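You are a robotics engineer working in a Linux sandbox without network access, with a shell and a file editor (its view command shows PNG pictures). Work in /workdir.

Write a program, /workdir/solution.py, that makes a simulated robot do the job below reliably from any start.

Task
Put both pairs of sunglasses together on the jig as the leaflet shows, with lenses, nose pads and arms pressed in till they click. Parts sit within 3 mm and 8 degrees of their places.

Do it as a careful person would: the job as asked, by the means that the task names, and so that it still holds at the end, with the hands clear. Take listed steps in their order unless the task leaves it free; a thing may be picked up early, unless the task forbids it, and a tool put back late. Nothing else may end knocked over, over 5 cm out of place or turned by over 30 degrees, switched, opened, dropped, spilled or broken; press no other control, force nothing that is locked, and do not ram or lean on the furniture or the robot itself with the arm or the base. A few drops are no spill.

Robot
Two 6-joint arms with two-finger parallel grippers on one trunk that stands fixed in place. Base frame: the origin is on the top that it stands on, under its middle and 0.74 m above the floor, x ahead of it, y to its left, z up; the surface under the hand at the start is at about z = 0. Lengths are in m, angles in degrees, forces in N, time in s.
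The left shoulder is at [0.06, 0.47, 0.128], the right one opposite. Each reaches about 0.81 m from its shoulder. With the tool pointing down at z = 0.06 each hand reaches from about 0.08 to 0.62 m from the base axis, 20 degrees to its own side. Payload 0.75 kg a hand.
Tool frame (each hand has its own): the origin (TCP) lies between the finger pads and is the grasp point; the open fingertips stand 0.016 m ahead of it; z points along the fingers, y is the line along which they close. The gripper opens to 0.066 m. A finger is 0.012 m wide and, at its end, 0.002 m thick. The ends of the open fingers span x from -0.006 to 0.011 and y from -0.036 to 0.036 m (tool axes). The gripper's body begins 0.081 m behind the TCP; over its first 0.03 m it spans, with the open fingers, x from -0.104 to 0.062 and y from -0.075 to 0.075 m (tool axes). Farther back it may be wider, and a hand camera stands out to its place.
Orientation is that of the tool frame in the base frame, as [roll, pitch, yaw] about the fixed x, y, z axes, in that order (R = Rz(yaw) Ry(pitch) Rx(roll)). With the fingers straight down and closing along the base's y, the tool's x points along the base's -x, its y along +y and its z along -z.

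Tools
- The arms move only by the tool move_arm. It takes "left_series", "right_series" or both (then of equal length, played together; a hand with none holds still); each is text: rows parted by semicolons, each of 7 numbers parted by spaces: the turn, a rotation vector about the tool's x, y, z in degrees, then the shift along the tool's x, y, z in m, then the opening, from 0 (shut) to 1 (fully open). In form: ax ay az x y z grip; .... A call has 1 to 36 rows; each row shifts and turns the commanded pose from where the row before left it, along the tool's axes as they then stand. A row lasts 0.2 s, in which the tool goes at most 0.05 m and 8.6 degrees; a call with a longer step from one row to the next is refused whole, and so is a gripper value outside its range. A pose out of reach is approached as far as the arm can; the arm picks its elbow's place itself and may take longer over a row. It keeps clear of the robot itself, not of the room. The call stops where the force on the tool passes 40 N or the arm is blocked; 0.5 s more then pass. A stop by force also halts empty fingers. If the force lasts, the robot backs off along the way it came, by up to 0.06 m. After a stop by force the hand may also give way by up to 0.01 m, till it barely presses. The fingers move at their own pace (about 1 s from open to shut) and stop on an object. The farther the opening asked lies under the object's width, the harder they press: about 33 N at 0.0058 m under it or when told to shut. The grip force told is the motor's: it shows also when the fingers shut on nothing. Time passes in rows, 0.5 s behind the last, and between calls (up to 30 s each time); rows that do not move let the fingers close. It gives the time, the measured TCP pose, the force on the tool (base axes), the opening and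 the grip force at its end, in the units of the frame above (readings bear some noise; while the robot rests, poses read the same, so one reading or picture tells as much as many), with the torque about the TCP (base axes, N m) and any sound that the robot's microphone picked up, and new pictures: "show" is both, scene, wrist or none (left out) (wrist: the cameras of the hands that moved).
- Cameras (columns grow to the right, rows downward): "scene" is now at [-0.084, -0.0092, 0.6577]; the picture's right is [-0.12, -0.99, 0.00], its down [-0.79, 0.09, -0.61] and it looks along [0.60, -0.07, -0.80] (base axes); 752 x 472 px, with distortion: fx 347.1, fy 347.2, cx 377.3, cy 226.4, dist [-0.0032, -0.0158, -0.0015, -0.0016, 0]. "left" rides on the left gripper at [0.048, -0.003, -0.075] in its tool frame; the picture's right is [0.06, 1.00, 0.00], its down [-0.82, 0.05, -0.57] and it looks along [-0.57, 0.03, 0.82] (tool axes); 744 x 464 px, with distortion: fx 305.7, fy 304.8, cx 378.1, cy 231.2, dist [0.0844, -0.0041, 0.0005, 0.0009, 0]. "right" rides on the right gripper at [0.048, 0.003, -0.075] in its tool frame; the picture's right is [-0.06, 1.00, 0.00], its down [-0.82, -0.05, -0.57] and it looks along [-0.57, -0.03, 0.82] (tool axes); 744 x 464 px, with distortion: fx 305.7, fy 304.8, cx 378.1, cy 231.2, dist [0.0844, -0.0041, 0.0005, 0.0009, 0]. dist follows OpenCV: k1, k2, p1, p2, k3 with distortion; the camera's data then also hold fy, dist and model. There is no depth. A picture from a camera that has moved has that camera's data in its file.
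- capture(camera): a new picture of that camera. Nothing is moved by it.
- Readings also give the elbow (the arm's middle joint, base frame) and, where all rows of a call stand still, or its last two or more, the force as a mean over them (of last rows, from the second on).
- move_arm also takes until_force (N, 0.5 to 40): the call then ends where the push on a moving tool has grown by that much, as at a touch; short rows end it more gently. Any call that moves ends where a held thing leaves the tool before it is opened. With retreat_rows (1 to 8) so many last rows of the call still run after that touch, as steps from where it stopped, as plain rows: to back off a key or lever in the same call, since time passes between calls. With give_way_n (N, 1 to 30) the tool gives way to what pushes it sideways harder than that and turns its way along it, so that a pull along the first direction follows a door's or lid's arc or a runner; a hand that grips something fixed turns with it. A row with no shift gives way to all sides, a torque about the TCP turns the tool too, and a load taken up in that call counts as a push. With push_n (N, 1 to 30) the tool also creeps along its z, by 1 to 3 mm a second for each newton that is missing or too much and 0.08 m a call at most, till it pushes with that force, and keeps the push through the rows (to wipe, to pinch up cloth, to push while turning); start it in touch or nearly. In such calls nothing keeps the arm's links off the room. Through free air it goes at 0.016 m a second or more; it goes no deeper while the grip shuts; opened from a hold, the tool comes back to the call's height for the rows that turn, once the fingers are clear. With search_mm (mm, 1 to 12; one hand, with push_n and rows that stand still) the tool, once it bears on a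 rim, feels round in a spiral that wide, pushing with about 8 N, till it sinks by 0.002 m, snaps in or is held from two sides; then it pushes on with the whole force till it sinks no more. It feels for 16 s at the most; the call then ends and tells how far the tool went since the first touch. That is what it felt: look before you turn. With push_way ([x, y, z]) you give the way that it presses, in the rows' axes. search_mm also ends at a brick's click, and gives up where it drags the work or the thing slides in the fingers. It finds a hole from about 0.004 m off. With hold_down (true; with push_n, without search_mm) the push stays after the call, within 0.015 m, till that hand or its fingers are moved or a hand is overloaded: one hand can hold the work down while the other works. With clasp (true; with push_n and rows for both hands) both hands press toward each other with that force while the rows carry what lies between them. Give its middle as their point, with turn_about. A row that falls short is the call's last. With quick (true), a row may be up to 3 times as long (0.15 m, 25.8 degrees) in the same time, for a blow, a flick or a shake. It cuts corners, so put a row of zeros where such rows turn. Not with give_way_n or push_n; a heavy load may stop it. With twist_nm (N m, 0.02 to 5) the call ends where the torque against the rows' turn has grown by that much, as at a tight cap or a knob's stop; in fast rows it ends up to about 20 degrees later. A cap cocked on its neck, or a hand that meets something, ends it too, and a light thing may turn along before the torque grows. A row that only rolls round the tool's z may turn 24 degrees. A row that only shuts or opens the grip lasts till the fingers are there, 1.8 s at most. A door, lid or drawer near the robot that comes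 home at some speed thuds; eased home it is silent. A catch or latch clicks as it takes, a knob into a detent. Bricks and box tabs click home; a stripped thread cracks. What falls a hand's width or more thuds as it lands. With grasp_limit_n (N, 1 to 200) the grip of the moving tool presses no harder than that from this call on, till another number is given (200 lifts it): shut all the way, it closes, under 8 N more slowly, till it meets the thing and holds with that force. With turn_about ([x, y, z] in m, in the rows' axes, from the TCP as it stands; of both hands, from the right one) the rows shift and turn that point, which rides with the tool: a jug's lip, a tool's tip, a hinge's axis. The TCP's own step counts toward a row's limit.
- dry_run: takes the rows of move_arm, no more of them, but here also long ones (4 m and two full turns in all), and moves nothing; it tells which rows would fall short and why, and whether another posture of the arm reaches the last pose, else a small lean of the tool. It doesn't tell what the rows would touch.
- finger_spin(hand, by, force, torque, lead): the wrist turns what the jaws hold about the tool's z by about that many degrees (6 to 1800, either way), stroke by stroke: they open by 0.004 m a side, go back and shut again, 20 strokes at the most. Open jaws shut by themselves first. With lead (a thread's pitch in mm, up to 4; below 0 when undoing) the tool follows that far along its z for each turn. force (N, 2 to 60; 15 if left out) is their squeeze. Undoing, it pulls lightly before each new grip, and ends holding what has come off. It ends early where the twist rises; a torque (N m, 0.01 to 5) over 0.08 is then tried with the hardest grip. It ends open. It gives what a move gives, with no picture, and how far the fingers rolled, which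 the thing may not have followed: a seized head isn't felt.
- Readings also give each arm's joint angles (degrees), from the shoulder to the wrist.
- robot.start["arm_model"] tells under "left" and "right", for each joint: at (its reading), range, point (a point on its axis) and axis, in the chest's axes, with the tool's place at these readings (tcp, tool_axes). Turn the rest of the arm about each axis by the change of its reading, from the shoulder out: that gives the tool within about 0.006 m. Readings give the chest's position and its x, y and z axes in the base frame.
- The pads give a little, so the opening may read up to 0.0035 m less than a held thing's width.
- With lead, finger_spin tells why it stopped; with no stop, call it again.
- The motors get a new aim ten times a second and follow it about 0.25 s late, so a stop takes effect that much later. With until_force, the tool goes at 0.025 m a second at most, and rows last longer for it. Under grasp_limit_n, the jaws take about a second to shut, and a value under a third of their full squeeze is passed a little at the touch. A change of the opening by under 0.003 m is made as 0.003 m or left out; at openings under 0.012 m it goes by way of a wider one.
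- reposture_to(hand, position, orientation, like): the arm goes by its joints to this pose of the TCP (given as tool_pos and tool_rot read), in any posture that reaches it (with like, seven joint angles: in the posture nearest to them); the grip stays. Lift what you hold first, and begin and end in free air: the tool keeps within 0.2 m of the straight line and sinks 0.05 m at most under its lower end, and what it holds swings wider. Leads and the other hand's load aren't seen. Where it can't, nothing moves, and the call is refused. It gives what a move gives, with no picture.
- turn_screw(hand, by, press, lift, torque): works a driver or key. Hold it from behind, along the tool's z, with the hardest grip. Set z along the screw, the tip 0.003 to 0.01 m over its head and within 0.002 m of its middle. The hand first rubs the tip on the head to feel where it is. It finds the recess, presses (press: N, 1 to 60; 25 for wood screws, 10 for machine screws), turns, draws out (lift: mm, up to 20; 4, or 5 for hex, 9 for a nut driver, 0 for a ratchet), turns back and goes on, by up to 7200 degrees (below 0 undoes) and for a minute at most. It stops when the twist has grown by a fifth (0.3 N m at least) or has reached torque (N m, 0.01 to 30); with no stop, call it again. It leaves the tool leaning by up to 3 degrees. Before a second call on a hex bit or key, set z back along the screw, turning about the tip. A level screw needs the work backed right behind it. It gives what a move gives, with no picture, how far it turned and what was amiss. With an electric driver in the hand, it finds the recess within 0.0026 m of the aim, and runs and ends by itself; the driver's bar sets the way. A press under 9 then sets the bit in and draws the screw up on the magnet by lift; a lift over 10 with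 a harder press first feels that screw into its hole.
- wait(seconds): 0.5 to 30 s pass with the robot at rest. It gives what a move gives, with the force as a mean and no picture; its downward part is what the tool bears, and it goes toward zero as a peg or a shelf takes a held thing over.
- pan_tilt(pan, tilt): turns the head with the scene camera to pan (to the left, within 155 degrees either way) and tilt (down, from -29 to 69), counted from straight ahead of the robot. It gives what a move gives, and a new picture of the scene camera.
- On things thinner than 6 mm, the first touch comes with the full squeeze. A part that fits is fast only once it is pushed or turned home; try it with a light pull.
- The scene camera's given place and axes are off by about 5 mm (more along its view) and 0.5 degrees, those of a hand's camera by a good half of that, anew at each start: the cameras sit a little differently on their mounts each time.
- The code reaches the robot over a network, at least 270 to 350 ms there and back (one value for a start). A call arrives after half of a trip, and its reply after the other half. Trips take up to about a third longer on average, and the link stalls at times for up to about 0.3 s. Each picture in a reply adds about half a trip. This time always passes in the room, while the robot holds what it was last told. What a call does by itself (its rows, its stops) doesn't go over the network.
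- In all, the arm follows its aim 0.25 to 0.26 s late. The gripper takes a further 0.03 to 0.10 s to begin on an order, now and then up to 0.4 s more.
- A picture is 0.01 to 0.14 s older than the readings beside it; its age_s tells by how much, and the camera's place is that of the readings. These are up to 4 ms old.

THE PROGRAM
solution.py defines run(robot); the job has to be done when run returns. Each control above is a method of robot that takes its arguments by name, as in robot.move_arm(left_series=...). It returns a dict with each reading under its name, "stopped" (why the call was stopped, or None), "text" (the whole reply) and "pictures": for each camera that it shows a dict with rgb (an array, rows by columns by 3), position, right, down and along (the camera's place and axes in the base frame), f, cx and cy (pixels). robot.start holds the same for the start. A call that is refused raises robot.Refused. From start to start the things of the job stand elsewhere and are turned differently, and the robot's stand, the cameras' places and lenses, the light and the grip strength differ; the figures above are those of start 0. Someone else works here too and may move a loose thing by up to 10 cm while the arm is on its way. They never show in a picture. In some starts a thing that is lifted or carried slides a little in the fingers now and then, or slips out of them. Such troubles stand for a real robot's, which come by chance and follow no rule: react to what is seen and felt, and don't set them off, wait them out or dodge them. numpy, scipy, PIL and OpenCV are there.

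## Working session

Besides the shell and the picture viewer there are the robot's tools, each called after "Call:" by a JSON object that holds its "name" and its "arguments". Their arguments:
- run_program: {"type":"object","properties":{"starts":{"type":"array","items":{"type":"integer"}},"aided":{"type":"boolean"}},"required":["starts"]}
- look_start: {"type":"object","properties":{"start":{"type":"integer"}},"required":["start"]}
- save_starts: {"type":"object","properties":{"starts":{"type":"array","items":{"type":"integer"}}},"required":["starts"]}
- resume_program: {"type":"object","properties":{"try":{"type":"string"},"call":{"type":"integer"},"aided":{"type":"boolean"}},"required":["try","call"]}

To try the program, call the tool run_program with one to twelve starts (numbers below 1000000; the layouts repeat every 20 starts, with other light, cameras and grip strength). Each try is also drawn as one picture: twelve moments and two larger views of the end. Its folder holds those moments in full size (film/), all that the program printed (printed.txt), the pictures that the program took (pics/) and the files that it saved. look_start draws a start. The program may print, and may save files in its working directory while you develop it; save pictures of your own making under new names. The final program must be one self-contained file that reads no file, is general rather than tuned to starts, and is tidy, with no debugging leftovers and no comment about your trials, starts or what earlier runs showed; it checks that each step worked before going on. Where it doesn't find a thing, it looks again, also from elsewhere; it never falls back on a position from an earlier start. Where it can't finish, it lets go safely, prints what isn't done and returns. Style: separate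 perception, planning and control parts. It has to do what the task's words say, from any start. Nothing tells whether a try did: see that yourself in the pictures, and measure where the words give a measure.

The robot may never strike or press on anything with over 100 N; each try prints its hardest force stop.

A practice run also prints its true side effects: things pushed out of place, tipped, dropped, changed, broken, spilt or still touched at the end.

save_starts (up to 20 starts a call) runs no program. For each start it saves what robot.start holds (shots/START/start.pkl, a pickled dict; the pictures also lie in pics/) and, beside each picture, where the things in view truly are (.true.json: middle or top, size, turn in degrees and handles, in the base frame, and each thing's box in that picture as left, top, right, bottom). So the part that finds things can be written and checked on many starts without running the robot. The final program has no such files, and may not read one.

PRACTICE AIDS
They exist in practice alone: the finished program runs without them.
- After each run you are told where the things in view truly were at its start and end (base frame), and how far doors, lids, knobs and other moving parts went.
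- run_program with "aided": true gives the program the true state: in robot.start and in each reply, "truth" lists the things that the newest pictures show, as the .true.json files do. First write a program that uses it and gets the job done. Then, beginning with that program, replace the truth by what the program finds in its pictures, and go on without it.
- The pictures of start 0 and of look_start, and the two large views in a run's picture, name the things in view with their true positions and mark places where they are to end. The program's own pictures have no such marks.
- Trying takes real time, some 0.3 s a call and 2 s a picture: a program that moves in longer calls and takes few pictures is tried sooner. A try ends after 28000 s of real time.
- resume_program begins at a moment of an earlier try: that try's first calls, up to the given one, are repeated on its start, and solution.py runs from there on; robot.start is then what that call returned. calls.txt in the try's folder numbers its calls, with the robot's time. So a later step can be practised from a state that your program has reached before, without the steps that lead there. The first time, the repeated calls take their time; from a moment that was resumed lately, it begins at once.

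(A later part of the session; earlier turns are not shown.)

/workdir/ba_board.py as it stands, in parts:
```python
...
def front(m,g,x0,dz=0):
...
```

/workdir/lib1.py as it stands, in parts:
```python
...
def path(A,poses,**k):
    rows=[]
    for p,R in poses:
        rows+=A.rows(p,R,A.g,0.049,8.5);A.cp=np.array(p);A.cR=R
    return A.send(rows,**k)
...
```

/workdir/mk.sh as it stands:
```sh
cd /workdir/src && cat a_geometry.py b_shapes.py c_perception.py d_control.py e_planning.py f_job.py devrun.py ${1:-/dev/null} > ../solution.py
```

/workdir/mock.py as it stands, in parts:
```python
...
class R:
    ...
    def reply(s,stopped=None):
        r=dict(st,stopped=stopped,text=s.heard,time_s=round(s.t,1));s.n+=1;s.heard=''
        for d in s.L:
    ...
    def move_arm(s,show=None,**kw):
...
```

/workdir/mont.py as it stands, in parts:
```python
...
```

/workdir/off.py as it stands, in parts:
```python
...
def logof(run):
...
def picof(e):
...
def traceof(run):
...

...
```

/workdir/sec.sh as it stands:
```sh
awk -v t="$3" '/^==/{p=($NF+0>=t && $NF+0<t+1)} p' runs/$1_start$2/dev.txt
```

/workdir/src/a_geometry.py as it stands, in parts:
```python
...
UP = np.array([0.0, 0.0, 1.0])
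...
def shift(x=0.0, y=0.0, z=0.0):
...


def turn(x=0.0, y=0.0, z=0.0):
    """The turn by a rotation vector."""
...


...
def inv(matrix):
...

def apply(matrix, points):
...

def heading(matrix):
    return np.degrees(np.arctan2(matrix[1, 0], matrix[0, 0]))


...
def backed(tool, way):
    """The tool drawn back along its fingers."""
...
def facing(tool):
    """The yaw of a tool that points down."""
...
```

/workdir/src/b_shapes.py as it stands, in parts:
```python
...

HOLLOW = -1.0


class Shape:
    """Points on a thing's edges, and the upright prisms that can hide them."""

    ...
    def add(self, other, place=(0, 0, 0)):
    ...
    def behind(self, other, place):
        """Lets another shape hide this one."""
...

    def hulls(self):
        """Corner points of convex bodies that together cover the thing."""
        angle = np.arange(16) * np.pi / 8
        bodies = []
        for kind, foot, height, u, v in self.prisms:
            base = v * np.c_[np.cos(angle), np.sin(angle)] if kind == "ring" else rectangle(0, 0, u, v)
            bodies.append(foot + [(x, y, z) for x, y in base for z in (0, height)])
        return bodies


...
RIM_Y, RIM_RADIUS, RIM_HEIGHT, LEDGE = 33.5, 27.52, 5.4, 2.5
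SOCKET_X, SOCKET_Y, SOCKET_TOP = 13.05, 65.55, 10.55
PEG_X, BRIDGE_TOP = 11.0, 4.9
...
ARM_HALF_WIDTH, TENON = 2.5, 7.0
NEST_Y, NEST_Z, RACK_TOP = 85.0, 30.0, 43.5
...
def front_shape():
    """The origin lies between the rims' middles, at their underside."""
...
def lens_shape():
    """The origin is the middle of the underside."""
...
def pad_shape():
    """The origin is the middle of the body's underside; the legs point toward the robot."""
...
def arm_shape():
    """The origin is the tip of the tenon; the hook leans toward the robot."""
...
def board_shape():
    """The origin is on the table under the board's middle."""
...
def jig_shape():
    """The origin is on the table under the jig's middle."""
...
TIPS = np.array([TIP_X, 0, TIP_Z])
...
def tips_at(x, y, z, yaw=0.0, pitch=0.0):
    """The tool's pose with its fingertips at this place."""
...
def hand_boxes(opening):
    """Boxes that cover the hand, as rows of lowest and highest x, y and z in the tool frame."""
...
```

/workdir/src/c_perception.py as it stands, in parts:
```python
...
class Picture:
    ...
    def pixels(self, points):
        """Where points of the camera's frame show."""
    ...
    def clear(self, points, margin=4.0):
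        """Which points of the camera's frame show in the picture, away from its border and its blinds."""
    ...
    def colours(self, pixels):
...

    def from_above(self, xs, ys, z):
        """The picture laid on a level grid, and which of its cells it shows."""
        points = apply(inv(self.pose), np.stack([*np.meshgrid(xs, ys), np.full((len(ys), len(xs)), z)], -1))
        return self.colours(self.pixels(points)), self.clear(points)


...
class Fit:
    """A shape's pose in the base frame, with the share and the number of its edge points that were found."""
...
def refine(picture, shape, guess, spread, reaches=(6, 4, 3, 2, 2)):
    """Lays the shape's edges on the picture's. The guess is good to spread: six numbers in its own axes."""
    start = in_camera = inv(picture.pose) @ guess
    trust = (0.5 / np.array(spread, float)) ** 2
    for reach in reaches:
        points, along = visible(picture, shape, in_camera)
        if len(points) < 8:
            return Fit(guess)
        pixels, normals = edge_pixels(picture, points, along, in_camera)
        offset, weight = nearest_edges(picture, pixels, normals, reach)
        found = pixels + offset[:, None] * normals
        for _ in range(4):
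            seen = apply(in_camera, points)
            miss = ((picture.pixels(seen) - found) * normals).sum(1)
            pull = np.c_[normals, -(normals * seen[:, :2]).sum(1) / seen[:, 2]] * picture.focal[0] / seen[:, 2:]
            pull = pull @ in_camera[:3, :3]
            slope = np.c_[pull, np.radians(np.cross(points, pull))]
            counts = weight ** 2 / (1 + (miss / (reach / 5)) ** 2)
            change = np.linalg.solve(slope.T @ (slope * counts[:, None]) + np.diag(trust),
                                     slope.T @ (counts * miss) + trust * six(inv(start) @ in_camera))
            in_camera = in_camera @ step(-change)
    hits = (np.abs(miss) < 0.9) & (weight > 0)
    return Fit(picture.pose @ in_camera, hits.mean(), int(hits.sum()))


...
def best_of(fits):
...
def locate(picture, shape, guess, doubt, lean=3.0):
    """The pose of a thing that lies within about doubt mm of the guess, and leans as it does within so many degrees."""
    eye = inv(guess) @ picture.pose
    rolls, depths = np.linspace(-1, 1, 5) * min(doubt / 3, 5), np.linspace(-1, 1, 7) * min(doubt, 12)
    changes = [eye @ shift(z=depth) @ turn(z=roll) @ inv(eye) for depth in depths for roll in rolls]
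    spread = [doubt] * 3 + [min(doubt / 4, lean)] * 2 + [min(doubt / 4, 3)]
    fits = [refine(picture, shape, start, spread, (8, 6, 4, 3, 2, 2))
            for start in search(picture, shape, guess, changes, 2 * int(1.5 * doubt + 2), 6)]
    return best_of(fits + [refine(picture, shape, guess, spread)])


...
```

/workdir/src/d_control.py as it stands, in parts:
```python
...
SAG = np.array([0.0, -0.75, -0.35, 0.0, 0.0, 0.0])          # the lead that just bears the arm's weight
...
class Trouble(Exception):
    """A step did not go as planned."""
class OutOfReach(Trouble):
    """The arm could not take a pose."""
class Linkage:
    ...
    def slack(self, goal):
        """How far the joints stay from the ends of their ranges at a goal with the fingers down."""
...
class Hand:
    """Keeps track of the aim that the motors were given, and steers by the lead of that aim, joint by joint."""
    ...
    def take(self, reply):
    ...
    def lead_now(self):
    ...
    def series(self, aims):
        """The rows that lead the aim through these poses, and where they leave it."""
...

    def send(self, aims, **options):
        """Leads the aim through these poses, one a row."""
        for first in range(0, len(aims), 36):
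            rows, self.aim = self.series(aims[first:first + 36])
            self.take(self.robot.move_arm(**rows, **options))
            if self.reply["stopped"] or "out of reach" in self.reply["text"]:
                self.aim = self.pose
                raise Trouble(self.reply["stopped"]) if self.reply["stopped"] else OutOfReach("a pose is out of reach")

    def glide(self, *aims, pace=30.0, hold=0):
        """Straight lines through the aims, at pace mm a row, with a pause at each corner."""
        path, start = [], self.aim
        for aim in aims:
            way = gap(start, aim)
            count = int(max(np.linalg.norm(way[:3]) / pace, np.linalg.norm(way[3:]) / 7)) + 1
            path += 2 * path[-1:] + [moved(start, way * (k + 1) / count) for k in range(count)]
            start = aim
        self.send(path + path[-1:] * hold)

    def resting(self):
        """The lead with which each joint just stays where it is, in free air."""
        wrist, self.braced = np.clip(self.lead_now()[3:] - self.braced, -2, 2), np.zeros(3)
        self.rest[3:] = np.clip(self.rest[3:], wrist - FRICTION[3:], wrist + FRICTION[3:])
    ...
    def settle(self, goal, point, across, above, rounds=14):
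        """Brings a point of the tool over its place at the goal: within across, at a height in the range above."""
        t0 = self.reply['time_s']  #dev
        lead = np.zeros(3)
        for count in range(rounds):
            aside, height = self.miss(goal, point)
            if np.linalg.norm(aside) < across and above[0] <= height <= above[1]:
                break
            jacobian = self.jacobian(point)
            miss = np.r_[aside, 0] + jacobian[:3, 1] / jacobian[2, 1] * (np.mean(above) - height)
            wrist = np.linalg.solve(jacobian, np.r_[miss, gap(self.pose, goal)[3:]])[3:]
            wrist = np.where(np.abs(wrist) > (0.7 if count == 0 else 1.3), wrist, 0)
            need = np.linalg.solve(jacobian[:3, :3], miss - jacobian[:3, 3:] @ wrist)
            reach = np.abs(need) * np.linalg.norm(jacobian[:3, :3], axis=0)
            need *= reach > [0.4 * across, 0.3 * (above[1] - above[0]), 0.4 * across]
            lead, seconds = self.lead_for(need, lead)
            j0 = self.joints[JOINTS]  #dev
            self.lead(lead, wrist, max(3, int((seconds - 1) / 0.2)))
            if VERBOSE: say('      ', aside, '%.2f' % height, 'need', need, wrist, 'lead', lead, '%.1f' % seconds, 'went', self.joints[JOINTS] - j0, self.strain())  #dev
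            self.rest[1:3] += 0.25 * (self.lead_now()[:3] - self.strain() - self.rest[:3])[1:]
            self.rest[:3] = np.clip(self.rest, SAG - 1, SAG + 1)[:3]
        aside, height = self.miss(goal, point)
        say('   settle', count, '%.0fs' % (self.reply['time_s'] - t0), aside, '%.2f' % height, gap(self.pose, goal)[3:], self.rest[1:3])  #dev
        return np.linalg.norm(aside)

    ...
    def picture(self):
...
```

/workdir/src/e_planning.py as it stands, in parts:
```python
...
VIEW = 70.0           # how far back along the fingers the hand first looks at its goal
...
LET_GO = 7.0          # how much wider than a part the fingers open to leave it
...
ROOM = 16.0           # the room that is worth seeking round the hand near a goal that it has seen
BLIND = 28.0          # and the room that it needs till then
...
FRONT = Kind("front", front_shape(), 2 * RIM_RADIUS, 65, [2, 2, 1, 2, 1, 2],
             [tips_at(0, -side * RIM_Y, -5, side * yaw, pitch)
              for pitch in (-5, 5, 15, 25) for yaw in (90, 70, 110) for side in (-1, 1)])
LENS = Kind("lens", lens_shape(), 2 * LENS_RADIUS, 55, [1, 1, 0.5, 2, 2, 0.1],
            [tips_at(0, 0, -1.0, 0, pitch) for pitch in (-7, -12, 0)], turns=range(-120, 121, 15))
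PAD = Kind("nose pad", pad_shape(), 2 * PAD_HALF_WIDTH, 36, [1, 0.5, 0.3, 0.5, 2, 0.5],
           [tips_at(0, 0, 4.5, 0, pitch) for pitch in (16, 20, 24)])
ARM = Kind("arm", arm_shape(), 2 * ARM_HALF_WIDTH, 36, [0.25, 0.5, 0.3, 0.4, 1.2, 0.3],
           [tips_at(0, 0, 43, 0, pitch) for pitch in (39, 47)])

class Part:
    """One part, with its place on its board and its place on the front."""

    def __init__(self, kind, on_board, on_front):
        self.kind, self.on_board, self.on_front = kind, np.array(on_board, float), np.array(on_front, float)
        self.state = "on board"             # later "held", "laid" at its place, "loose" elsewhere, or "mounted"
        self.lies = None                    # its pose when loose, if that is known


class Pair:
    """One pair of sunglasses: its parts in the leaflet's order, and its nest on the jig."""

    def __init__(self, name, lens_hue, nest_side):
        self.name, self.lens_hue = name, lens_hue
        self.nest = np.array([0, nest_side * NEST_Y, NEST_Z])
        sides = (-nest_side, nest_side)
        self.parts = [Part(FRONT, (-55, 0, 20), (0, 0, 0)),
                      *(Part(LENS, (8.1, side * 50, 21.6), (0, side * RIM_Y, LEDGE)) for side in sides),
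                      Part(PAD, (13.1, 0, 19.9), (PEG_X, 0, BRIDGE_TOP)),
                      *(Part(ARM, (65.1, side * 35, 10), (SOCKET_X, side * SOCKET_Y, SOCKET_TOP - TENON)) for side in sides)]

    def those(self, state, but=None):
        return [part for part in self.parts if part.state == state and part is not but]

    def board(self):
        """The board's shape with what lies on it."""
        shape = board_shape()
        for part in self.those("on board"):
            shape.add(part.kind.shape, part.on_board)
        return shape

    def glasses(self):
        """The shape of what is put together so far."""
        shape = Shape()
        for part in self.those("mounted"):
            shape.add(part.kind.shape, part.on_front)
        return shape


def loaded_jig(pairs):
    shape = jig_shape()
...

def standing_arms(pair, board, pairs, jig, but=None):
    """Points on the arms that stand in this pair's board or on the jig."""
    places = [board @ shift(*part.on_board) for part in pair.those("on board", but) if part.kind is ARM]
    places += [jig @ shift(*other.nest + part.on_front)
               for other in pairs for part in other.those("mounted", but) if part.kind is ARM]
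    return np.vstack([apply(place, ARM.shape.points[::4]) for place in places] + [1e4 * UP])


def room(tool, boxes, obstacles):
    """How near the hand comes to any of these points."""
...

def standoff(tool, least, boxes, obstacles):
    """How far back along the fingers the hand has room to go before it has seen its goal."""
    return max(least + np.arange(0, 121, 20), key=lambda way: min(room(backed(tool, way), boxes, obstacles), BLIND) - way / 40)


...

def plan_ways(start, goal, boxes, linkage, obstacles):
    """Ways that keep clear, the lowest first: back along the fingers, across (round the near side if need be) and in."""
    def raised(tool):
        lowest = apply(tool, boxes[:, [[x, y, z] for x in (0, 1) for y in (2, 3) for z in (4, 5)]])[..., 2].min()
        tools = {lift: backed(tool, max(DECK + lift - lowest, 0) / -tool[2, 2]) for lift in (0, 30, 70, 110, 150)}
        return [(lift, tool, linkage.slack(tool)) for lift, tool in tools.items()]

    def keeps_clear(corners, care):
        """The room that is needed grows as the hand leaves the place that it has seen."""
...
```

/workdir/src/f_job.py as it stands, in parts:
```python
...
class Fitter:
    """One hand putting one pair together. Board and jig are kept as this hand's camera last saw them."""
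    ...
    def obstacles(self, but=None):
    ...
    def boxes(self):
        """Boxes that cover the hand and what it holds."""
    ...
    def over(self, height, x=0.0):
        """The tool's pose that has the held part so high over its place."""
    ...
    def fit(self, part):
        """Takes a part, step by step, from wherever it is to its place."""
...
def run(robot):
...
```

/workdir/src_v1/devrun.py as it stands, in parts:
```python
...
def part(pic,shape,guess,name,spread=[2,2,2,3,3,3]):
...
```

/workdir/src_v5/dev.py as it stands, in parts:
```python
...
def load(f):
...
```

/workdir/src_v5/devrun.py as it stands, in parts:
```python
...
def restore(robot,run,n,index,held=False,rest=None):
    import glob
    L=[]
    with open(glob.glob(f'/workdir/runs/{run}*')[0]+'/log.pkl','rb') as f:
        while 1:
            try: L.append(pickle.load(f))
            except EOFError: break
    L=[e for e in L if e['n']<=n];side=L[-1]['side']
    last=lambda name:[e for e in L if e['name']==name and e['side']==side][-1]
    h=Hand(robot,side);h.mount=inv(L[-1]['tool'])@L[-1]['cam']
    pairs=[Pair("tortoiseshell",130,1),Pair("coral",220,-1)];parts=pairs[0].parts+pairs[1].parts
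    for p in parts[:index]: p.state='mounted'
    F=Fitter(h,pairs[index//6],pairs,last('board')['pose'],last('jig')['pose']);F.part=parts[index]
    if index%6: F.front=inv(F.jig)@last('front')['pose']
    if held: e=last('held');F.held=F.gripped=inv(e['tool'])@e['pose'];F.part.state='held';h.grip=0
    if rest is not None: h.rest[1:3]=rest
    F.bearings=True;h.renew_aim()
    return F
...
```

```bash
cd /workdir && sh sec.sh 044 114 939 | cut -c1-130 | sed -n 8,22p; cat > tr.py <<'E'
exec(open('off.py').read())
np.set_printoptions(precision=2,suppress=True,linewidth=190,floatmode='fixed')
T=traceof(sys.argv[1]);last=None;side=sys.argv[4] if len(sys.argv)>4 else None
for e in T:
    if float(sys.argv[2])<e['t']<float(sys.argv[3]) and side in(None,e['side']):
        j=e['joints'][[0,1,3]]
        print('%.0f'%e['t'],apply(e['pose'],TIPS).round(0).astype(int),'dj',(j-last).round(1) if last is not None else 0,'lead',e['lead'],'str',e['strain'],'rest',e['rest'][1:]);last=j
E
python tr.py 044_start114 930 985 right
```

```text
   71 board  0.73 250 [-9.5   3.01 -0.73  0.99  0.17  0.85]
   71 part   1.00  80 [ 0.17 -0.1   0.1   0.01  0.   -0.  ]
   slide [-3.97 -2.05 -3.58] [ 0.11 -0.58 -0.18]
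   72 board  0.93 256 [ 3.86 -0.25 -0.36 -0.22  0.33 -0.31]
   72 part   1.00  80 [ 0.06 -0.09  0.11  0.02  0.01  0.25]
   slide [-6.03 -2.97 -7.2 ] [ 0.33 -1.08 -0.22]
   73 board  0.92 178 [ 3.2   0.28  0.32 -0.16 -0.02 -0.26]
   73 part   1.00  73 [ 0.06 -0.09  0.08 -0.04  0.01  0.24]
   slide [-5.87 -2.99 -5.84] [ 0.7  -1.03  0.05]
   settle 2 5s [3.78 1.1 ] -2.87 [ 0.64 -1.6  -0.5 ] [-0.35  0.17]
   slide [-2.95 -1.03 -3.27] [ 0.47 -0.75 -0.49]
   settle 3 7s [1.02 0.26] 0.57 [0.   0.03 0.08] [-0.45 -0.02]
   74 board  0.56  98 [ 0.49  0.43  0.49 -0.22 -0.23 -0.35]
   74 part   0.15  12 [ 0.04  0.43 -0.   -0.    0.    0.  ]
   74 loose  0.56  39 [ 4.04  8.31 -2.61 -1.57 -9.    4.48]
932 [ 351 -159   30] dj 0 lead [ 0.02  0.74  0.62 -0.12 -0.37 -0.03] str [-0.24  2.90  1.41] rest [-0.10  0.61  0.09 -0.14  0.18]
933 [ 351 -159   30] dj [0.00 0.00 0.00] lead [-0.02  0.76  0.60 -0.08 -0.35 -0.13] str [-0.21  3.09  1.58] rest [-0.10  0.61  0.09 -0.14  0.18]
934 [ 351 -159   30] dj [0.00 0.00 0.10] lead [ 0.01 -0.09  0.57 -0.08 -0.32 -0.13] str [-0.21  1.55  1.76] rest [-0.10  0.61  0.09 -0.14  0.18]
936 [ 351 -159   29] dj [0.00 0.00 0.30] lead [ 0.02 -0.05  0.22 -0.11  0.07 -0.15] str [-0.01  0.21  0.78] rest [-0.10  0.61  0.09 -0.14  0.18]
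938 [ 359 -144   62] dj [  0.40   2.00 -10.30] lead [ 0.19  0.26 -0.14  0.11  0.24 -0.05] str [ 0.08  0.61 -0.59] rest [-0.10  0.61  0.02 -0.14 -0.02]
940 [ 359 -144   62] dj [0.10 0.10 0.00] lead [ 0.19  0.21 -0.04  0.01  0.15 -0.07] str [ 0.18  0.37 -0.65] rest [-0.10  0.61  0.02 -0.14 -0.02]
945 [ 358 -144   62] dj [ 0.00  0.00 -0.20] lead [-0.06 -0.14  0.70 -0.04 -0.02 -0.05] str [-0.00  0.24  0.12] rest [-0.10  0.61  0.02 -0.14 -0.02]
946 [ 358 -144   62] dj [0.00 0.00 0.00] lead [-0.05 -0.10  0.62 -0.03  0.03 -0.04] str [0.03 0.10 0.20] rest [-0.10  0.61  0.02 -0.14 -0.02]
949 [ 369 -122  103] dj [  0.50   6.30 -19.40] lead [ 0.13 -0.14  0.44 -0.08  0.05 -0.50] str [ 0.31  1.14 -0.12] rest [-0.10  0.61  0.02 -0.14 -0.02]
950 [ 368 -124   98] dj [0.00 0.40 0.40] lead [ 0.12 -0.42 -0.23 -0.05  0.27 -0.36] str [-0.10  0.74  0.52] rest [-0.10  0.61  0.02 -0.14 -0.02]
960 [ 282 -369  208] dj [-20.10 -65.20  68.90] lead [-0.10 -0.87  0.05 -0.16  0.02 -0.02] str [-0.02 -0.79  0.42] rest [-0.10  0.61  0.02 -0.08  0.01]
961 [ 275 -378  149] dj [-1.20 -0.50 11.70] lead [-0.36 -0.11  0.02 -0.23 -0.59 -0.15] str [ 0.05 -0.20  0.62] rest [-0.10  0.61  0.02 -0.08  0.01]
962 [ 275 -378  149] dj [0.00 0.00 0.10] lead [-0.35 -0.06 -0.13 -0.18 -0.41 -0.16] str [-0.04 -0.14  0.46] rest [-0.10  0.61  0.02 -0.08  0.01]
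965 [ 264 -385   89] dj [-0.90  0.80 11.40] lead [-0.04 -0.18  0.13 -0.08 -0.24  0.19] str [-0.07  0.38  0.58] rest [-0.10  0.61 -0.05 -0.11 -0.03]
966 [ 263 -385   88] dj [0.00 0.00 0.20] lead [-0.06 -0.17 -0.09 -0.08 -0.03  0.16] str [-0.02  0.37  0.54] rest [-0.10  0.61 -0.05 -0.11 -0.03]
969 [ 264 -392   41] dj [-1.60  5.80  5.10] lead [-0.02  0.16 -0.32 -0.39  0.19  0.40] str [-0.18  0.48  0.78] rest [-0.10  0.61 -0.05 -0.11  0.03]
970 [ 264 -393   40] dj [0.00 0.10 0.00] lead [-0.06  0.01 -0.37 -0.28  0.35  0.28] str [-0.04  0.37  0.56] rest [-0.10  0.61 -0.05 -0.11  0.03]
972 [ 267 -394   34] dj [-0.40  2.20 -0.70] lead [-0.26 -0.18 -0.89 -0.01  0.35 -0.29] str [-0.14  0.32 -0.60] rest [-0.10  0.61 -0.15  0.05  0.15]
974 [ 268 -393   37] dj [-0.10 -0.60 -0.10] lead [-0.04 -1.34 -0.38 -0.07  0.05 -0.21] str [ 0.04 -0.71 -0.63] rest [-0.10  0.61 -0.15  0.05  0.15]
976 [ 268 -393   37] dj [ 0.20  0.00 -0.10] lead [-0.15 -0.26 -0.63 -0.03  0.04  0.02] str [-0.06  0.18 -0.48] rest [-0.23  0.52 -0.15  0.05  0.15]
977 [ 268 -392   37] dj [0.00 0.10 0.00] lead [-0.30 -0.34 -0.76 -0.04  0.13 -0.36] str [-0.02  0.21 -0.37] rest [-0.28  0.35 -0.15  0.05  0.15]
980 [ 270 -394   20] dj [-0.30  3.10  0.80] lead [-0.36 -0.36  0.32 -0.11 -0.26 -0.06] str [-0.11  0.47  0.41] rest [-0.35  0.17 -0.15  0.05 -0.23]
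981 [ 271 -393   22] dj [-0.10 -1.80  1.30] lead [-0.23 -1.14  0.09 -0.09 -0.09 -0.22] str [ 0.00 -0.56  0.54] rest [-0.35  0.17 -0.15  0.05 -0.23]
983 [ 271 -393   22] dj [0.10 0.00 0.00] lead [-0.08 -0.35 -0.61 -0.06 -0.07 -0.41] str [ 0.04  0.01 -0.48] rest [-0.41  0.01 -0.15  0.05 -0.23]
985 [ 271 -393   22] dj [ 0.00  0.00 -0.10] lead [-0.32 -0.44 -0.56 -0.07 -0.11 -0.43] str [-0.01  0.29 -0.43] rest [-0.40 -0.03 -0.15  0.05 -0.23]
```

```bash
cd /workdir && python - <<'E'
import glob,re
from collections import Counter
for d in sorted(glob.glob('runs/0[34][0-9]*/dev.txt')):
    if d[5:8] not in('033','034','035','036','037','040','044'): continue
    kind=None;out=[];n=0;touched=False
    for l in open(d):
        if l.startswith('=='): kind=l.split()[2];touched=False
        elif l.startswith('   grip'): n+=1;touched=False;t=0
        elif 'sink' in l or 'push' in l: touched=True
        elif 'SLID' in l and not touched:
            v=[float(x) for x in re.findall(r'-?[\d.]+(?:e-?\d+)?',l[l.index('['):])];out.append(f'{n}:{kind}(%.1f %.1f %.1f|%.0f %.0f %.0f)'%tuple(v))
        elif l.startswith('!!') and 'left the tool' in l: out.append(f'{n}:{kind} DROP')
    print(d[5:17],n,*out)
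E
```

```text
036_start102 0
036_start103 0
036_start104 0
036_start106 0
036_start108 0
036_start109 0
036_start111 0
036_start112 0
036_start114 0
036_start115 0
037_start102 11 3:lens(-0.0 0.1 0.2|-2 1 -0) 9:lens(-0.5 0.1 -0.5|-1 -28 -0)
037_start103 12 2:lens(0.2 0.1 -0.2|-0 -1 -0) 5:arm(0.2 0.0 -4.4|0 -0 0) 6:arm(-5.0 -0.1 -0.8|0 3 0) 6:arm(-0.2 0.2 -0.3|0 -2 0) 11:arm(-0.1 0.0 -3.4|-0 0 -0)
037_start104 11 6:front(0.5 0.2 -2.6|4 -0 1)
037_start106 12 3:lens(0.1 0.1 -0.2|-1 -2 -0) 9:lens(-0.4 0.1 -0.4|-4 -25 -1) 11:arm(-4.2 0.3 1.5|0 5 0) 11:arm(2.4 -0.2 -1.2|-0 -2 -0) 12:arm(-4.6 0.2 -0.1|0 2 -0) 12:arm(5.9 -0.2 -0.2|-0 -6 -0) 12:arm(-4.5 0.3 0.5|0 4 0) 12:arm(12.1 -0.3 1.1|-0 -11 -0) 12:arm(-3.2 0.5 -4.9|1 3 0)
037_start108 11 6:arm(-0.9 0.1 -2.8|0 1 1)
037_start109 11 11:arm DROP
037_start111 11 2:lens(0.1 0.1 -1.0|-1 -4 0) 3:lens(-0.0 0.0 0.4|-0 2 -0) 8:lens(0.1 0.0 0.0|2 -0 0)
037_start112 12
037_start114 13 8:front(0.0 -0.2 -1.2|2 1 -0) 9:front(-0.2 0.1 -1.2|2 1 -0) 10:lens(0.1 0.0 0.1|-0 -0 0) 11:lens(0.1 0.0 -0.1|2 -0 0) 11:lens(0.2 0.0 0.8|-1 2 -0) 11:lens(0.1 -0.0 -0.4|0 -2 -0) 11:lens(0.0 0.0 -0.0|1 1 0) 12:nose(0.9 -0.0 2.2|0 -12 -0) 13:arm(-1.6 -0.1 0.7|-0 2 0)
037_start115 12 9:lens(0.1 -0.0 -0.2|1 -1 0) 10:nose(0.5 0.1 -2.3|-0 -0 0)
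040_start102 7 2:lens(0.1 0.0 -0.5|-1 -2 0) 7:front DROP
040_start103 5 2:lens(0.1 0.0 -0.2|1 -1 -0)
040_start104 7 3:lens(-0.0 0.1 0.2|-1 2 0) 7:front DROP
040_start106 12 8:lens(-1.1 0.3 -0.1|-5 -24 -1) 12:arm(1.7 -0.0 1.3|0 -1 -0)
040_start108 7 1:front DROP 5:nose(0.4 0.0 -2.4|0 -1 -0)
040_start109 9 4:arm(12.9 0.1 1.3|0 -17 -0) 4:arm(9.7 0.1 1.6|0 -8 -0) 9:arm DROP
040_start111 6 2:lens(0.1 0.1 -0.1|-1 -1 -0)
040_start114 6
044_start102 10 4:nose(0.5 0.1 -2.3|0 -0 0) 5:arm(0.7 0.0 -2.8|0 -1 0) 8:lens(0.0 0.0 0.4|-1 1 0) 10:arm(-1.9 0.0 -5.8|0 3 -0)
044_start103 7 2:lens(0.2 0.1 -0.6|-1 -2 -0) 3:lens(-0.0 0.0 -0.6|-0 -4 -0)
044_start104 12 3:lens(0.0 0.1 -0.7|-1 -3 -0) 4:nose(0.8 0.0 -0.8|0 -1 -0)
044_start108 9 2:lens(0.2 -0.0 -0.3|-0 -3 -0) 9:lens DROP
044_start109 9 4:nose(1.1 0.0 -0.9|-0 -1 0)
044_start111 9 3:lens(0.1 -0.0 -0.3|1 -2 -0) 7:front(-0.3 -0.3 2.1|3 0 1) 9:front(-0.0 0.1 1.6|3 -0 0)
044_start114 10 10:arm(-3.1 0.2 1.7|0 4 1)
```

```bash
cd /workdir && sed -n '/== coral front/,$p' runs/044_start103/dev.txt | cut -c1-110 | grep -v "settle" | sed -n 1,22p; sh sec.sh 044 104 431 | cut -c1-110 | grep -v settle | head -24; cat t.py; tail -3 runs/044_start103/calls.txt; grep -c dry runs/044_start103/calls.txt runs/044_start104/calls.txt runs/044_start114/calls.txt;  awk '$2>939 && $2<951' runs/044_start114/calls.txt | awk '{print $4}' | uniq -c
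```

```text
== coral front [0. 0. 0.] 9.5
   55 jig    0.67 438 [ 0.73 15.66  0.82  1.46 -1.61  3.06]
   56 board  0.91 1000 [16.66  6.26 -1.21 -0.31 -1.9   2.62]
   plan [19.2  0.   0.   0. ]
   margin 20 [ -0.9   31.02  10.79 145.01 101.53  -6.33]
   57 board  0.88 652 [-3.39  4.81  0.27  0.69  0.85  0.4 ]
   57 part   0.88 364 [ 0.   -0.07 -0.15 -0.09  0.    0.02]
   slide [2.18 0.8  5.01] [-1.14  0.86  0.4 ]
   58 board  0.89 513 [-1.55 -0.35 -0.04  0.14  0.12  0.02]
   58 part   0.86 375 [-0.   -0.06 -0.13 -0.08 -0.08  0.02]
   slide [1.34 1.29 3.79] [-0.81  0.44  0.26]
   slide [2.83 1.16 2.9 ] [-0.98  0.82  0.55]
   59 board  0.89 462 [-1.22  0.25  0.52  0.08 -0.   -0.01]
   59 part   0.90 394 [ 0.04 -0.02 -0.06 -0.05  0.02  0.03]
   grip 54.0 [ 0.08  0.41 -0.33 -0.18  0.33  0.32] [-0.41  0.34 -0.36 -0.11 -0.1  -0.1 ]
   slide [0.82 0.21 1.32] [-0.4   0.42  0.17]
   60 held   0.85 351 [-0.07  0.01 -0.35  0.01 -0.16 -0.12]
   slide [-0.03  0.18 -0.24] [-0.41  0.01  0.09]
   -> held 719.7
coral front: there is no way to a pose
   slide [-0.7  -0.29  1.02] [-0.41  0.01 -0.01]
coral front: there is no way to a pose
== tortoiseshell arm [ 13.05 -65.55   3.55] 431.5
   plan [19.  1.  0.  0.]
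   margin 20 [ -6.65   0.    57.56   0.   141.     0.  ]
   39 board  0.89 349 [ 8.15 -1.71  3.47 -0.34 -1.05  0.96]
   39 part   0.86 132 [ 0.36 -0.1   0.08 -0.01  0.5  -0.18]
   slide [-0.03  0.91 -1.65] [ 0.07 -0.07 -0.1 ]
   40 board  0.79 262 [-4.68  2.78 -2.06  0.58  0.23 -0.5 ]
   40 part   1.00 130 [ 0.25 -0.03  0.12  0.    0.3  -0.08]
   slide [ 0.24  0.37 -0.58] [ 0.07 -0.01  0.07]
   slide [-0.12  0.8   0.58] [-0.   0.  -0.1]
   41 board  0.73 209 [-1.38  0.17 -0.84  0.04  0.07 -0.11]
   41 part   0.98 106 [ 0.65  0.    0.13  0.01  0.75 -0.08]
   grip 4.1000000000000005 [-0.3  -0.02  0.31  0.05 -0.48  1.13] [-0.01 -0.1   0.    0.03  0.02 -0.29]
   slide [ 0.13 -0.45  0.14] [0.03 0.17 0.14]
   slide [-0.01  0.03 -0.57] [-0.13  0.09  0.1 ]
   42 held   0.99 143 [-1.12  0.27 -0.11  0.27  1.17  0.16]
   42 rack   0.63  66 [ 6.18  3.1  20.39  0.99  4.21  1.57]
   -> held 465.8
tortoiseshell arm: there is no way to a pose
   slide [-0.09  0.97 -1.8 ] [-0.21  0.02 -0.11]
tortoiseshell arm: there is no way to a pose
   slide [ 0.32 -0.25 -5.79] [-0.64  0.06  0.07]
tortoiseshell arm: there is no way to a pose
   slide [ 0.12 -0.03 -5.39] [-0.71  0.08  0.01]
import sys,time
for _f in ['a_geometry','b_shapes','c_perception','d_control','e_planning','dev']: exec(open(f'/workdir/src/{_f}.py').read())
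msg=[]
say=lambda *a:msg.append(a)
lay=pickle.load(open('lay.pkl','rb'));st=pickle.load(open('shots/0/start.pkl','rb'))
LK={s:Linkage(st,s) for s in('left','right')}
def hb(kind,held):
    p=apply(held,np.vstack(kind.shape.hulls()));return np.vstack([hand_boxes(kind.width),np.c_[p.min(0),p.max(0)].ravel()])
def way(a,b,bx,L,ob):
    msg.clear();c=[a]+next(plan_ways(a,b,bx,L,ob))
    r=min(room(moved(p,s*gap(p,q)),bx,ob) for p,q in list(zip(c,c[1:]))[1:] for s in np.linspace(0,1,25)) if len(c)>2 else -1
    return 'r%d z%d%s'%(min(r,99),max(p[2,3] for p in c),'(%s)'%msg[0][1] if msg else '')
for k in map(int,sys.argv[1:]):
    t0=time.time();jig,*bs=[shift(*m[:2,3])@turn(z=heading(m)) for m in lay[k]]
    pairs=[Pair('t',0,1),Pair('c',0,-1)]
    print('layout',k)
    for pair,b,s in zip(pairs,bs,LK):
        cur=b@tips_at(-50,0,190);L=LK[s];out=[]
        for part in pair.parts:
            kind=part.kind;src=b@shift(*part.on_board);tg=jig@shift(*pair.nest+part.on_front);ob=lambda but=None:standing_arms(pair,b,pairs,jig,but)
            g,tk,ld=plan_grasps(part,src,tg,L,ob(part))[0];m=msg[-1][1][0]
            bx=hand_boxes(kind.opening);goal=src@tk@g;f=standoff(goal,70,bx,ob())
            w1=way(cur,backed(goal,f),bx,L,ob())
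            part.state='held';bx=hb(kind,inv(g));cur=backed(shift(z=42 if kind is ARM else 14)@goal,10 if kind is ARM else 45)
            goal=tg@ld@g
            if kind is ARM: f2=0;v=tg@shift(-50,0,30)@g
            else: f2=standoff(goal,55,bx,ob());v=backed(goal,f2)
            w2=way(cur,v,bx,L,ob());part.state='mounted';cur=backed(goal,50 if kind is ARM else 30)
            out.append('%s m%d y%d/%d f%d %s f%d %s'%(kind.name[0],m,facing(tk@g),facing(ld@g),f,w1,f2,w2))
        print('   '+' | '.join(out))
    print('%.0fs'%(time.time()-t0))
368 738.4 s reposture_to
369 738.8 s dry_run
370 742.4 s move_arm
runs/044_start103/calls.txt:51
runs/044_start104/calls.txt:300
runs/044_start114/calls.txt:121
      1 move_arm
      2 dry_run
      3 move_arm
      1 reposture_to
      2 dry_run
```

```bash
cd /workdir && cat > w.py <<'E'
exec(open('off.py').read())
for _f in ['d_control','e_planning','f_job']: exec(open(f'/workdir/src/{_f}.py').read())
say=lambda *a:print(*a);trace=lambda h:None;extra=lambda h:[]
np.set_printoptions(precision=1,suppress=True,linewidth=170)
def rebuild(run,n,t,index,held):
    L=[e for e in logof(run) if e['n']<=n];side=L[-1]['side'];last=lambda name:[e for e in L if e['name']==name and e['side']==side][-1]
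    class R: start=pickle.load(open('shots/%d/start.pkl'%(int(run.split('start')[1])%20),'rb'))
    h=Hand(R,side);h.pose=[e for e in traceof(run) if e['t']<=t and e['side']==side][-1]['pose']
    pairs=[Pair("t",130,1),Pair("c",220,-1)];parts=pairs[0].parts+pairs[1].parts
    for p in parts[:index]: p.state='mounted'
    F=Fitter(h,pairs[index//6],pairs,last('board')['pose'],last('jig')['pose']);F.part=parts[index]
    if held: e=last('held');F.held=inv(e['tool'])@e['pose'];F.part.state='held'
    return F
def diag(F,goal):
    h=F.hand;bx=F.boxes();ob=F.obstacles()
    print('start',apply(h.pose,TIPS),facing(h.pose),'room',room(h.pose,bx,ob),'slack',h.linkage.slack(h.pose),'| goal',apply(goal,TIPS),facing(goal),room(goal,bx,ob),h.linkage.slack(goal))
    t0=time.time();W=list(itertools.islice(plan_ways(h.pose,goal,bx,h.linkage,ob),60));print(len(W),'ways %.1fs'%(time.time()-t0))
    for c in W[:4]: print('  ',[apply(x,TIPS).round().astype(int).tolist()+[round(facing(x))] for x in c])
E
cat > w1.py <<'E'
exec(open('w.py').read())
F=rebuild('044_start103',60,720,6,True);g=F.over(2.5);f=standoff(g,55,F.boxes(),F.obstacles());print(f);diag(F,backed(g,f))
F=rebuild('044_start104',42,466,4,True);diag(F,F.over(30.2,-62))
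F=rebuild('044_start114',70,940,7,False);F.hand.grip=55;g=F.board@shift(*F.part.on_board)@turn(z=105)@LENS.grasps[1];f=standoff(g,70,F.boxes(),F.obstacles());print(f);diag(F,backed(g,f))
E
python w1.py 2>&1 | grep -v "   way"; grep -n -B12 "== coral lens \[ 0.  33.5" runs/044_start114/dev.txt | cut -c1-100
```

```text
175
start [ 174.8 -314.3   75.2] -77.6559988380465 room 25.831112016703987 slack 35.389634223344075 | goal [348.5 -32.1 203.6] -107.46472147890195 24.474830682544972 -8.138819313195171
0 ways 0.1s
start [222.7 182.2 109.1] -4.338152149503674 room 42.651525158805214 slack 48.839743227617845 | goal [146.  -82.  105.8] -3.625727441400128 276.09202665790775 25.047623793928075
60 ways 0.6s
   [[184, 50, 109, -4], [146, -82, 106, -4]]
   [[170, 50, 135, -4], [117, -81, 135, -4], [146, -82, 106, -4]]
   [[197, 184, 135, -4], [171, 50, 135, -4], [146, -82, 106, -4]]
   [[124, 50, 109, -4], [146, -82, 106, -4]]
70
start [ 358.9 -143.9   62. ] -112.9232729707184 room 0.0 slack 12.968151899736654 | goal [ 276.6 -380.5   90.5] 93.57502106785536 27.518715750609477 49.476077146126016
0 ways 1.4s
356-   settle 4 12s [-0.73 -1.01] 0.18 [-0.07  0.05  0.06] [-0.04  0.4 ]
357-   68 jig    0.89  57 [ 0.77 -0.01 -0.57  0.12  0.03 -0.16]
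358-   miss [-0.1  -0.98] 1.06
359-   settle 3 7s [0.1  0.21] 1.42 [ 0.29 -0.12  0.24] [-0.1   0.61]
360-   69 jig    0.89  63 [ 0.08  0.54  0.45  0.08  0.02 -0.13]
361-   miss [-0.12  0.45] 1.14
362-   sink [3.63 0.96 0.86 0.87]
363-   slide [-0.37 -1.39 -1.95] [ 0.25 -0.19 -0.05]
364-   -> laid 938.3
365-   70 jig    0.68 264 [-2.17 -1.32  0.58 -0.09  0.16  0.24]
366-   70 placed 0.86 396 [ 0.17 -0.04  0.4   0.1  -0.43 -0.3 ]
367-   -> mounted 939.6
368:== coral lens [ 0.  33.5  2.5] 939.6
```

```bash
cd /workdir && cat > col.py <<'E'
exec(open('off.py').read())
np.set_printoptions(precision=3,suppress=True,linewidth=170)
from collections import defaultdict
def tops(shape):
    a=np.arange(12)*np.pi/6
    return np.vstack([foot+h*UP+((u+v)/2*np.c_[np.cos(a),np.sin(a),0*a] if k=='ring' else 0) for k,foot,h,u,v in shape.prisms])
def chroma(p,P):
    P=apply(inv(p.pose),P);P=P[p.clear(P,0)]
    if not len(P): return np.full(3,np.nan)
    c=np.median(p.colours(p.pixels(P)[None])[0],0);return c/c.sum()
K={len(s.points):(n,s) for n,s in(('front',front_shape()),('lens',lens_shape()),('pad',pad_shape()))}
D=defaultdict(list)
for d in sorted(glob.glob('runs/04[04]*')):
    for e in logof(os.path.basename(d)):
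        if e['name'] in('part','placed') and len(e['shape'].points) in K and e['file']:
            n,s=K[len(e['shape'].points)];p=picof(e);p.blinds=e['blinds'];D[n,e['side']].append(chroma(p,apply(e['pose'],tops(s))))
        if e['name']=='board' and e['file'] and len(e['shape'].points)==len(board_shape().points)+2*len(arm_shape().points):
            p=picof(e);D['pedestal',0].append(chroma(p,apply(e['pose'],[[8,50,21.6],[8,-50,21.6],[13,0,19.9]])));D['board',0].append(chroma(p,apply(e['pose'],[[35,20,10],[35,-20,10],[40,0,10]])))
for k in sorted(D):
    a=np.array(D[k]);a=a[~np.isnan(a[:,0])];m=np.median(a,0);r=np.linalg.norm(a-m,axis=1);print(k,len(a),m,np.percentile(r,[50,90,97,100]))
E
python col.py
```

```text
('board', 0) 10 [0.467 0.329 0.207] [0.011 0.034 0.04  0.042]
('front', 'left') 59 [0.551 0.321 0.128] [0.014 0.04  0.053 0.07 ]
('front', 'right') 58 [0.605 0.229 0.168] [0.012 0.045 0.061 0.08 ]
('lens', 'left') 115 [0.236 0.521 0.248] [0.032 0.108 0.136 0.277]
('lens', 'right') 63 [0.168 0.299 0.531] [0.033 0.105 0.118 0.311]
('pad', 'left') 40 [0.518 0.341 0.139] [0.011 0.041 0.048 0.078]
('pad', 'right') 17 [0.366 0.339 0.296] [0.009 0.031 0.035 0.036]
numpy/_core/fromnumeric.py:3860: RuntimeWarning: Mean of empty slice.
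  return _methods._mean(a, axis=axis, dtype=dtype,
numpy/_core/_methods.py:136: RuntimeWarning: invalid value encountered in divide
  ret = um.true_divide(
Traceback (most recent call last):
  File "/workdir/col.py", line 20, in <module>
    a=np.array(D[k]);a=a[~np.isnan(a[:,0])];m=np.median(a,0);r=np.linalg.norm(a-m,axis=1);print(k,len(a),m,np.percentile(r,[50,90,97,100]))
                                                                                                           ~~~~~~~~~~~~~^^^^^^^^^^^^^^^^^^
IndexError: index -1 is out of bounds for axis 0 with size 0
```

```bash
cd /workdir && cp -r src src_v6 && cat > ed.py <<'E'
def sub(f,a,b):
    f='/workdir/src/'+f if '/' not in f else f
    s=open(f).read();assert s.count(a)==1,(f,a,s.count(a));open(f,'w').write(s.replace(a,b))
def between(f,a,b,new):
    f='/workdir/src/'+f
    s=open(f).read();i=s.index(a);j=s.index(b,i+1) if b else len(s);open(f,'w').write(s[:i]+new+s[j:])
E
python - <<'E'
from ed import *
# ---- shapes
sub('b_shapes.py','''    def hulls(self):''','''    def tops(self):
        """Points that show the thing's colour from above."""
        angle = np.arange(12) * np.pi / 6
        round_about = np.c_[np.cos(angle), np.sin(angle), 0 * angle]
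        return np.vstack([foot + height * UP + (kind == "ring") * (u + v) / 2 * round_about
                          for kind, foot, height, u, v in self.prisms])

    def hulls(self):''')
sub('b_shapes.py','''HOLLOW = -1.0
''','''HOLLOW = -1.0
COLOURS = {                 # the hue and how far it may differ, the least and the most saturation
    "tortoiseshell": (28, 18, 0.5, 1.0), "green": (130, 45, 0.15, 1.0), "orange": (32, 15, 0.62, 1.0),
    "coral": (5, 18, 0.4, 1.0), "blue": (220, 35, 0.15, 1.0), "white": (0, 180, 0.0, 0.33)}
''')
# ---- perception
sub('c_perception.py','''    def from_above(''','''    def shows(self, colour, points):
        """Whether these points of the base frame have this colour, on the whole."""
        points = apply(inv(self.pose), points)
        pixels = self.pixels(points[self.clear(points, 0)])
        if not len(pixels):
            return False
        mean = np.median(self.colours(pixels[None]), axis=1, keepdims=True)
        hue, saturation, _ = cv2.cvtColor(mean, cv2.COLOR_RGB2HSV)[0, 0]
        wanted, within, least, most = COLOURS[colour]
        return abs((hue - wanted + 180) % 360 - 180) <= within and least <= saturation <= most

    def from_above(''')
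sub('c_perception.py',"return Fit(picture.pose @ in_camera, hits.mean(), int(hits.sum()))","return Fit(picture.pose @ in_camera, np.average(hits, weights=seen[:, 2] ** -2), int(hits.sum()))")
sub('c_perception.py',"    return best_of(fits + [refine(picture, shape, guess, spread)])\n","""    fits.append(refine(picture, shape, guess, spread))
    return best_of([Fit(guess)] + [fit for fit in fits if distance(fit.pose, guess) < 2 * doubt + 8])
""")
sub('a_geometry.py','''def heading(''','''def distance(one, other):
    return np.linalg.norm(one[:3, 3] - other[:3, 3])


def heading(''')
# ---- control
between('d_control.py','    def send(self','    def glide(','''    def send(self, aims, **options):
        """Leads the aim through these poses, one a row."""
        for first in range(0, len(aims), 36):
            start, (rows, aim) = self.pose, self.series(aims[first:first + 36])
            try:
                self.take(self.robot.move_arm(**rows, **options))
            except self.robot.Refused as refusal:
                raise Trouble("a move was refused") from refusal
            self.aim = aim
            if self.reply["stopped"] or "out of reach" in self.reply["text"]:
                self.aim = self.pose
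                raise Trouble(self.reply["stopped"]) if self.reply["stopped"] else OutOfReach("a pose is out of reach")
            self.learn_rest(distance(start, self.pose))

    def learn_rest(self, way):
        """Follows the lead at which shoulder and elbow rest: it changes with the posture, so the more after a long way."""
        strain = self.strain()
        if np.abs(strain).max() < 1.8:
            self.rest[1:3] += min(0.25 + way / 250, 0.8) * (self.lead_now()[:3] - strain - self.rest[:3])[1:]
            self.rest[1:3] = np.clip(self.rest[1:3], -2, 1.5)

''')
sub('d_control.py','''            self.rest[1:3] += 0.25 * (self.lead_now()[:3] - self.strain() - self.rest[:3])[1:]
            self.rest[:3] = np.clip(self.rest, SAG - 1, SAG + 1)[:3]
''','')
# ---- planning
sub('e_planning.py','for yaw in (90, 70, 110)','for yaw in (90, 70, 110, 60)')
sub('e_planning.py','tips_at(0, 0, -1.0, 0, pitch)','tips_at(0, 0, -2.2, 0, pitch)')
between('e_planning.py','class Part:','def standing_arms','''class Part:
    """One part, with its place on its board and its place on the front."""

    def __init__(self, kind, colour, on_board, on_front):
        self.kind, self.colour = kind, colour
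        self.on_board, self.on_front = np.array(on_board, float), np.array(on_front, float)
        self.state = "on board"             # later "held", "laid" at its place, "loose" elsewhere, "lost" or "mounted"
        self.lies = None                    # its pose when it is loose, or about where it was lost


class Pair:
    """One pair of sunglasses: its parts in the leaflet's order, and its nest on the jig."""

    def __init__(self, colour, lens_colour, pad_colour, nest_side):
        self.name = colour
        self.nest = np.array([0, nest_side * NEST_Y, NEST_Z])
        sides = (-nest_side, nest_side)
        self.parts = [
            Part(FRONT, colour, (-55, 0, 20), (0, 0, 0)),
            *(Part(LENS, lens_colour, (8.1, side * 50, 21.6), (0, side * RIM_Y, LEDGE)) for side in sides),
            Part(PAD, pad_colour, (13.1, 0, 19.9), (PEG_X, 0, BRIDGE_TOP)),
            *(Part(ARM, colour, (65.1, side * 35, 10), (SOCKET_X, side * SOCKET_Y, SOCKET_TOP - TENON)) for side in sides)]

    def those(self, state, but=None):
        return [part for part in self.parts if part.state == state and part is not but]

    def board(self):
        """The board's shape with what lies on it."""
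        shape = board_shape()
        for part in self.those("on board"):
            shape.add(part.kind.shape, part.on_board)
        return shape

    def glasses(self):
        """The shape of what is put together so far. A part that is only laid just hides what is under it."""
        shape = Shape()
        for part in self.those("mounted"):
            shape.add(part.kind.shape, part.on_front)
        for part in self.those("laid"):
            shape.behind(part.kind.shape, part.on_front)
        return shape


def loaded_jig(pairs):
    shape = jig_shape()
    for pair in pairs:
        shape.add(pair.glasses(), pair.nest)
    return shape


''')
between('e_planning.py','def standoff(','def plan_ways(','''def standoffs(tool, least, boxes, obstacles):
    """How far back along the fingers the hand may stop for its first look at a goal: the roomiest and nearest first."""
    ways = least + np.arange(0, 121, 20)
    return sorted(ways, key=lambda way: way / 40 - min(room(backed(tool, way), boxes, obstacles), BLIND))


def merit(tool, opening, linkage, obstacles):
    """How well the hand can come to a goal: by the room round it and by the slack in its joints."""
    tools = [backed(tool, way) for way in (0, VIEW / 2, VIEW, 1.7 * VIEW)]
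    rooms = [room(tool, hand_boxes(opening), obstacles) for tool in tools]
    slack = min(linkage.slack(tool) for tool in tools[:3:2])
    return min(*rooms, ROOM) - 3 * max(5 - min(rooms), 0) + min(rooms[2] - BLIND, 0) / 4 - 2 * max(14 - slack, 0)


def plan_grasps(part, source, target, linkage, round_source, round_target):
    """The ways to take a part, best first: its merit, the grasp, and a round part's turns where it is taken and laid."""
    kind, plans = part.kind, []
    inward = -90 * np.sign(part.on_front[1]) * (kind is LENS)
    for rank, grasp in enumerate(kind.grasps):
        if part.state == "loose":           # the fingertips must stay above what it lies on
            grasp = shift(z=max(0.3 - apply(grasp, TIPS)[2], 0)) @ grasp
        laying, laid = max((merit(target @ turn(z=angle) @ grasp, kind.width + LET_GO, linkage, round_target)
                            - abs(angle - inward) / 30, angle) for angle in kind.turns if kind is not LENS or abs(angle) >= 60)
        for taken in kind.turns:
            tool = source @ turn(z=taken) @ grasp
            taking = merit(tool, kind.opening, linkage, round_source) - abs(taken + inward) / 30 - 30 * abs(tool[2, 1])
            plans.append((min(taking, laying) + 0.2 * max(taking, laying) - 0.1 * rank, (grasp, turn(z=taken), turn(z=laid))))
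    return sorted(plans, key=lambda plan: -plan[0])


''')
E
sed -i 's/Pair("tortoiseshell",130,1),Pair("coral",220,-1)/Pair("tortoiseshell","green","orange",1),Pair("coral","blue","white",-1)/' src/devrun.py; sed -i 's/Pair("t",130,1),Pair("c",220,-1)/Pair("tortoiseshell","green","orange",1),Pair("coral","blue","white",-1)/' w.py; grep -h "^  (" runs/04[04]*/dev.txt | sed 's/np.float..//g' | cut -c1-140
```

```text
  (0.78, 359.0, 2.0, -0.0) (0.73, 343.0, 300.0, -4.0) (0.82, 309.0, -314.0, -7.0) 125.85093 221.08133
  (0.77, 347.0, -6.0, -0.0) (0.81, 315.0, 339.0, 24.0) (0.83, 237.0, -330.0, 30.0) 133.82916 220.8424
  (0.7, 202.0, -95.0, 0.0) (0.8, 160.0, 231.0, 1.0) (0.75, 318.0, -420.0, 5.0) 131.02588 223.57784
  (0.66, 355.0, -98.0, -0.0) (0.73, 371.0, 252.0, -9.0) (0.76, 376.0, -437.0, 24.0) 110.14022 221.42564
  (0.73, 345.0, -106.0, -0.0) (0.75, 380.0, 239.0, 38.0) (0.78, 257.0, -424.0, -7.0) 119.196655 222.00053
  (0.76, 302.0, -97.0, 0.0) (0.81, 190.0, 194.0, 2.0) (0.81, 326.0, -410.0, 21.0) 127.13135 220.06073
  (0.72, 356.0, 97.0, 0.0) (0.8, 362.0, 414.0, -32.0) (0.8, 236.0, -224.0, 12.0) 118.427925 219.48566
  (0.73, 348.0, -94.0, 0.0) (0.78, 274.0, 210.0, 3.0) (0.82, 260.0, -433.0, -8.0) 114.00619 221.6501
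  (0.77, 359.0, 2.0, -0.0) (0.73, 343.0, 300.0, -4.0) (0.82, 308.0, -314.0, -7.0) 125.62691 221.04733
  (0.78, 347.0, -6.0, -0.0) (0.81, 315.0, 339.0, 24.0) (0.83, 237.0, -330.0, 30.0) 133.85019 220.76576
  (0.7, 202.0, -95.0, 0.0) (0.8, 160.0, 231.0, 1.0) (0.75, 318.0, -420.0, 5.0) 131.07642 223.7036
  (0.72, 345.0, -106.0, -0.0) (0.75, 380.0, 239.0, 38.0) (0.78, 257.0, -424.0, -7.0) 119.81359 221.95819
  (0.76, 302.0, -97.0, 0.0) (0.81, 190.0, 194.0, 2.0) (0.81, 326.0, -410.0, 21.0) 127.28154 220.06961
  (0.72, 356.0, 97.0, 0.0) (0.8, 362.0, 414.0, -32.0) (0.8, 236.0, -224.0, 12.0) 118.132935 219.49765
  (0.73, 348.0, -94.0, 0.0) (0.78, 274.0, 210.0, 3.0) (0.82, 260.0, -434.0, -8.0) 113.84479 221.56635
```

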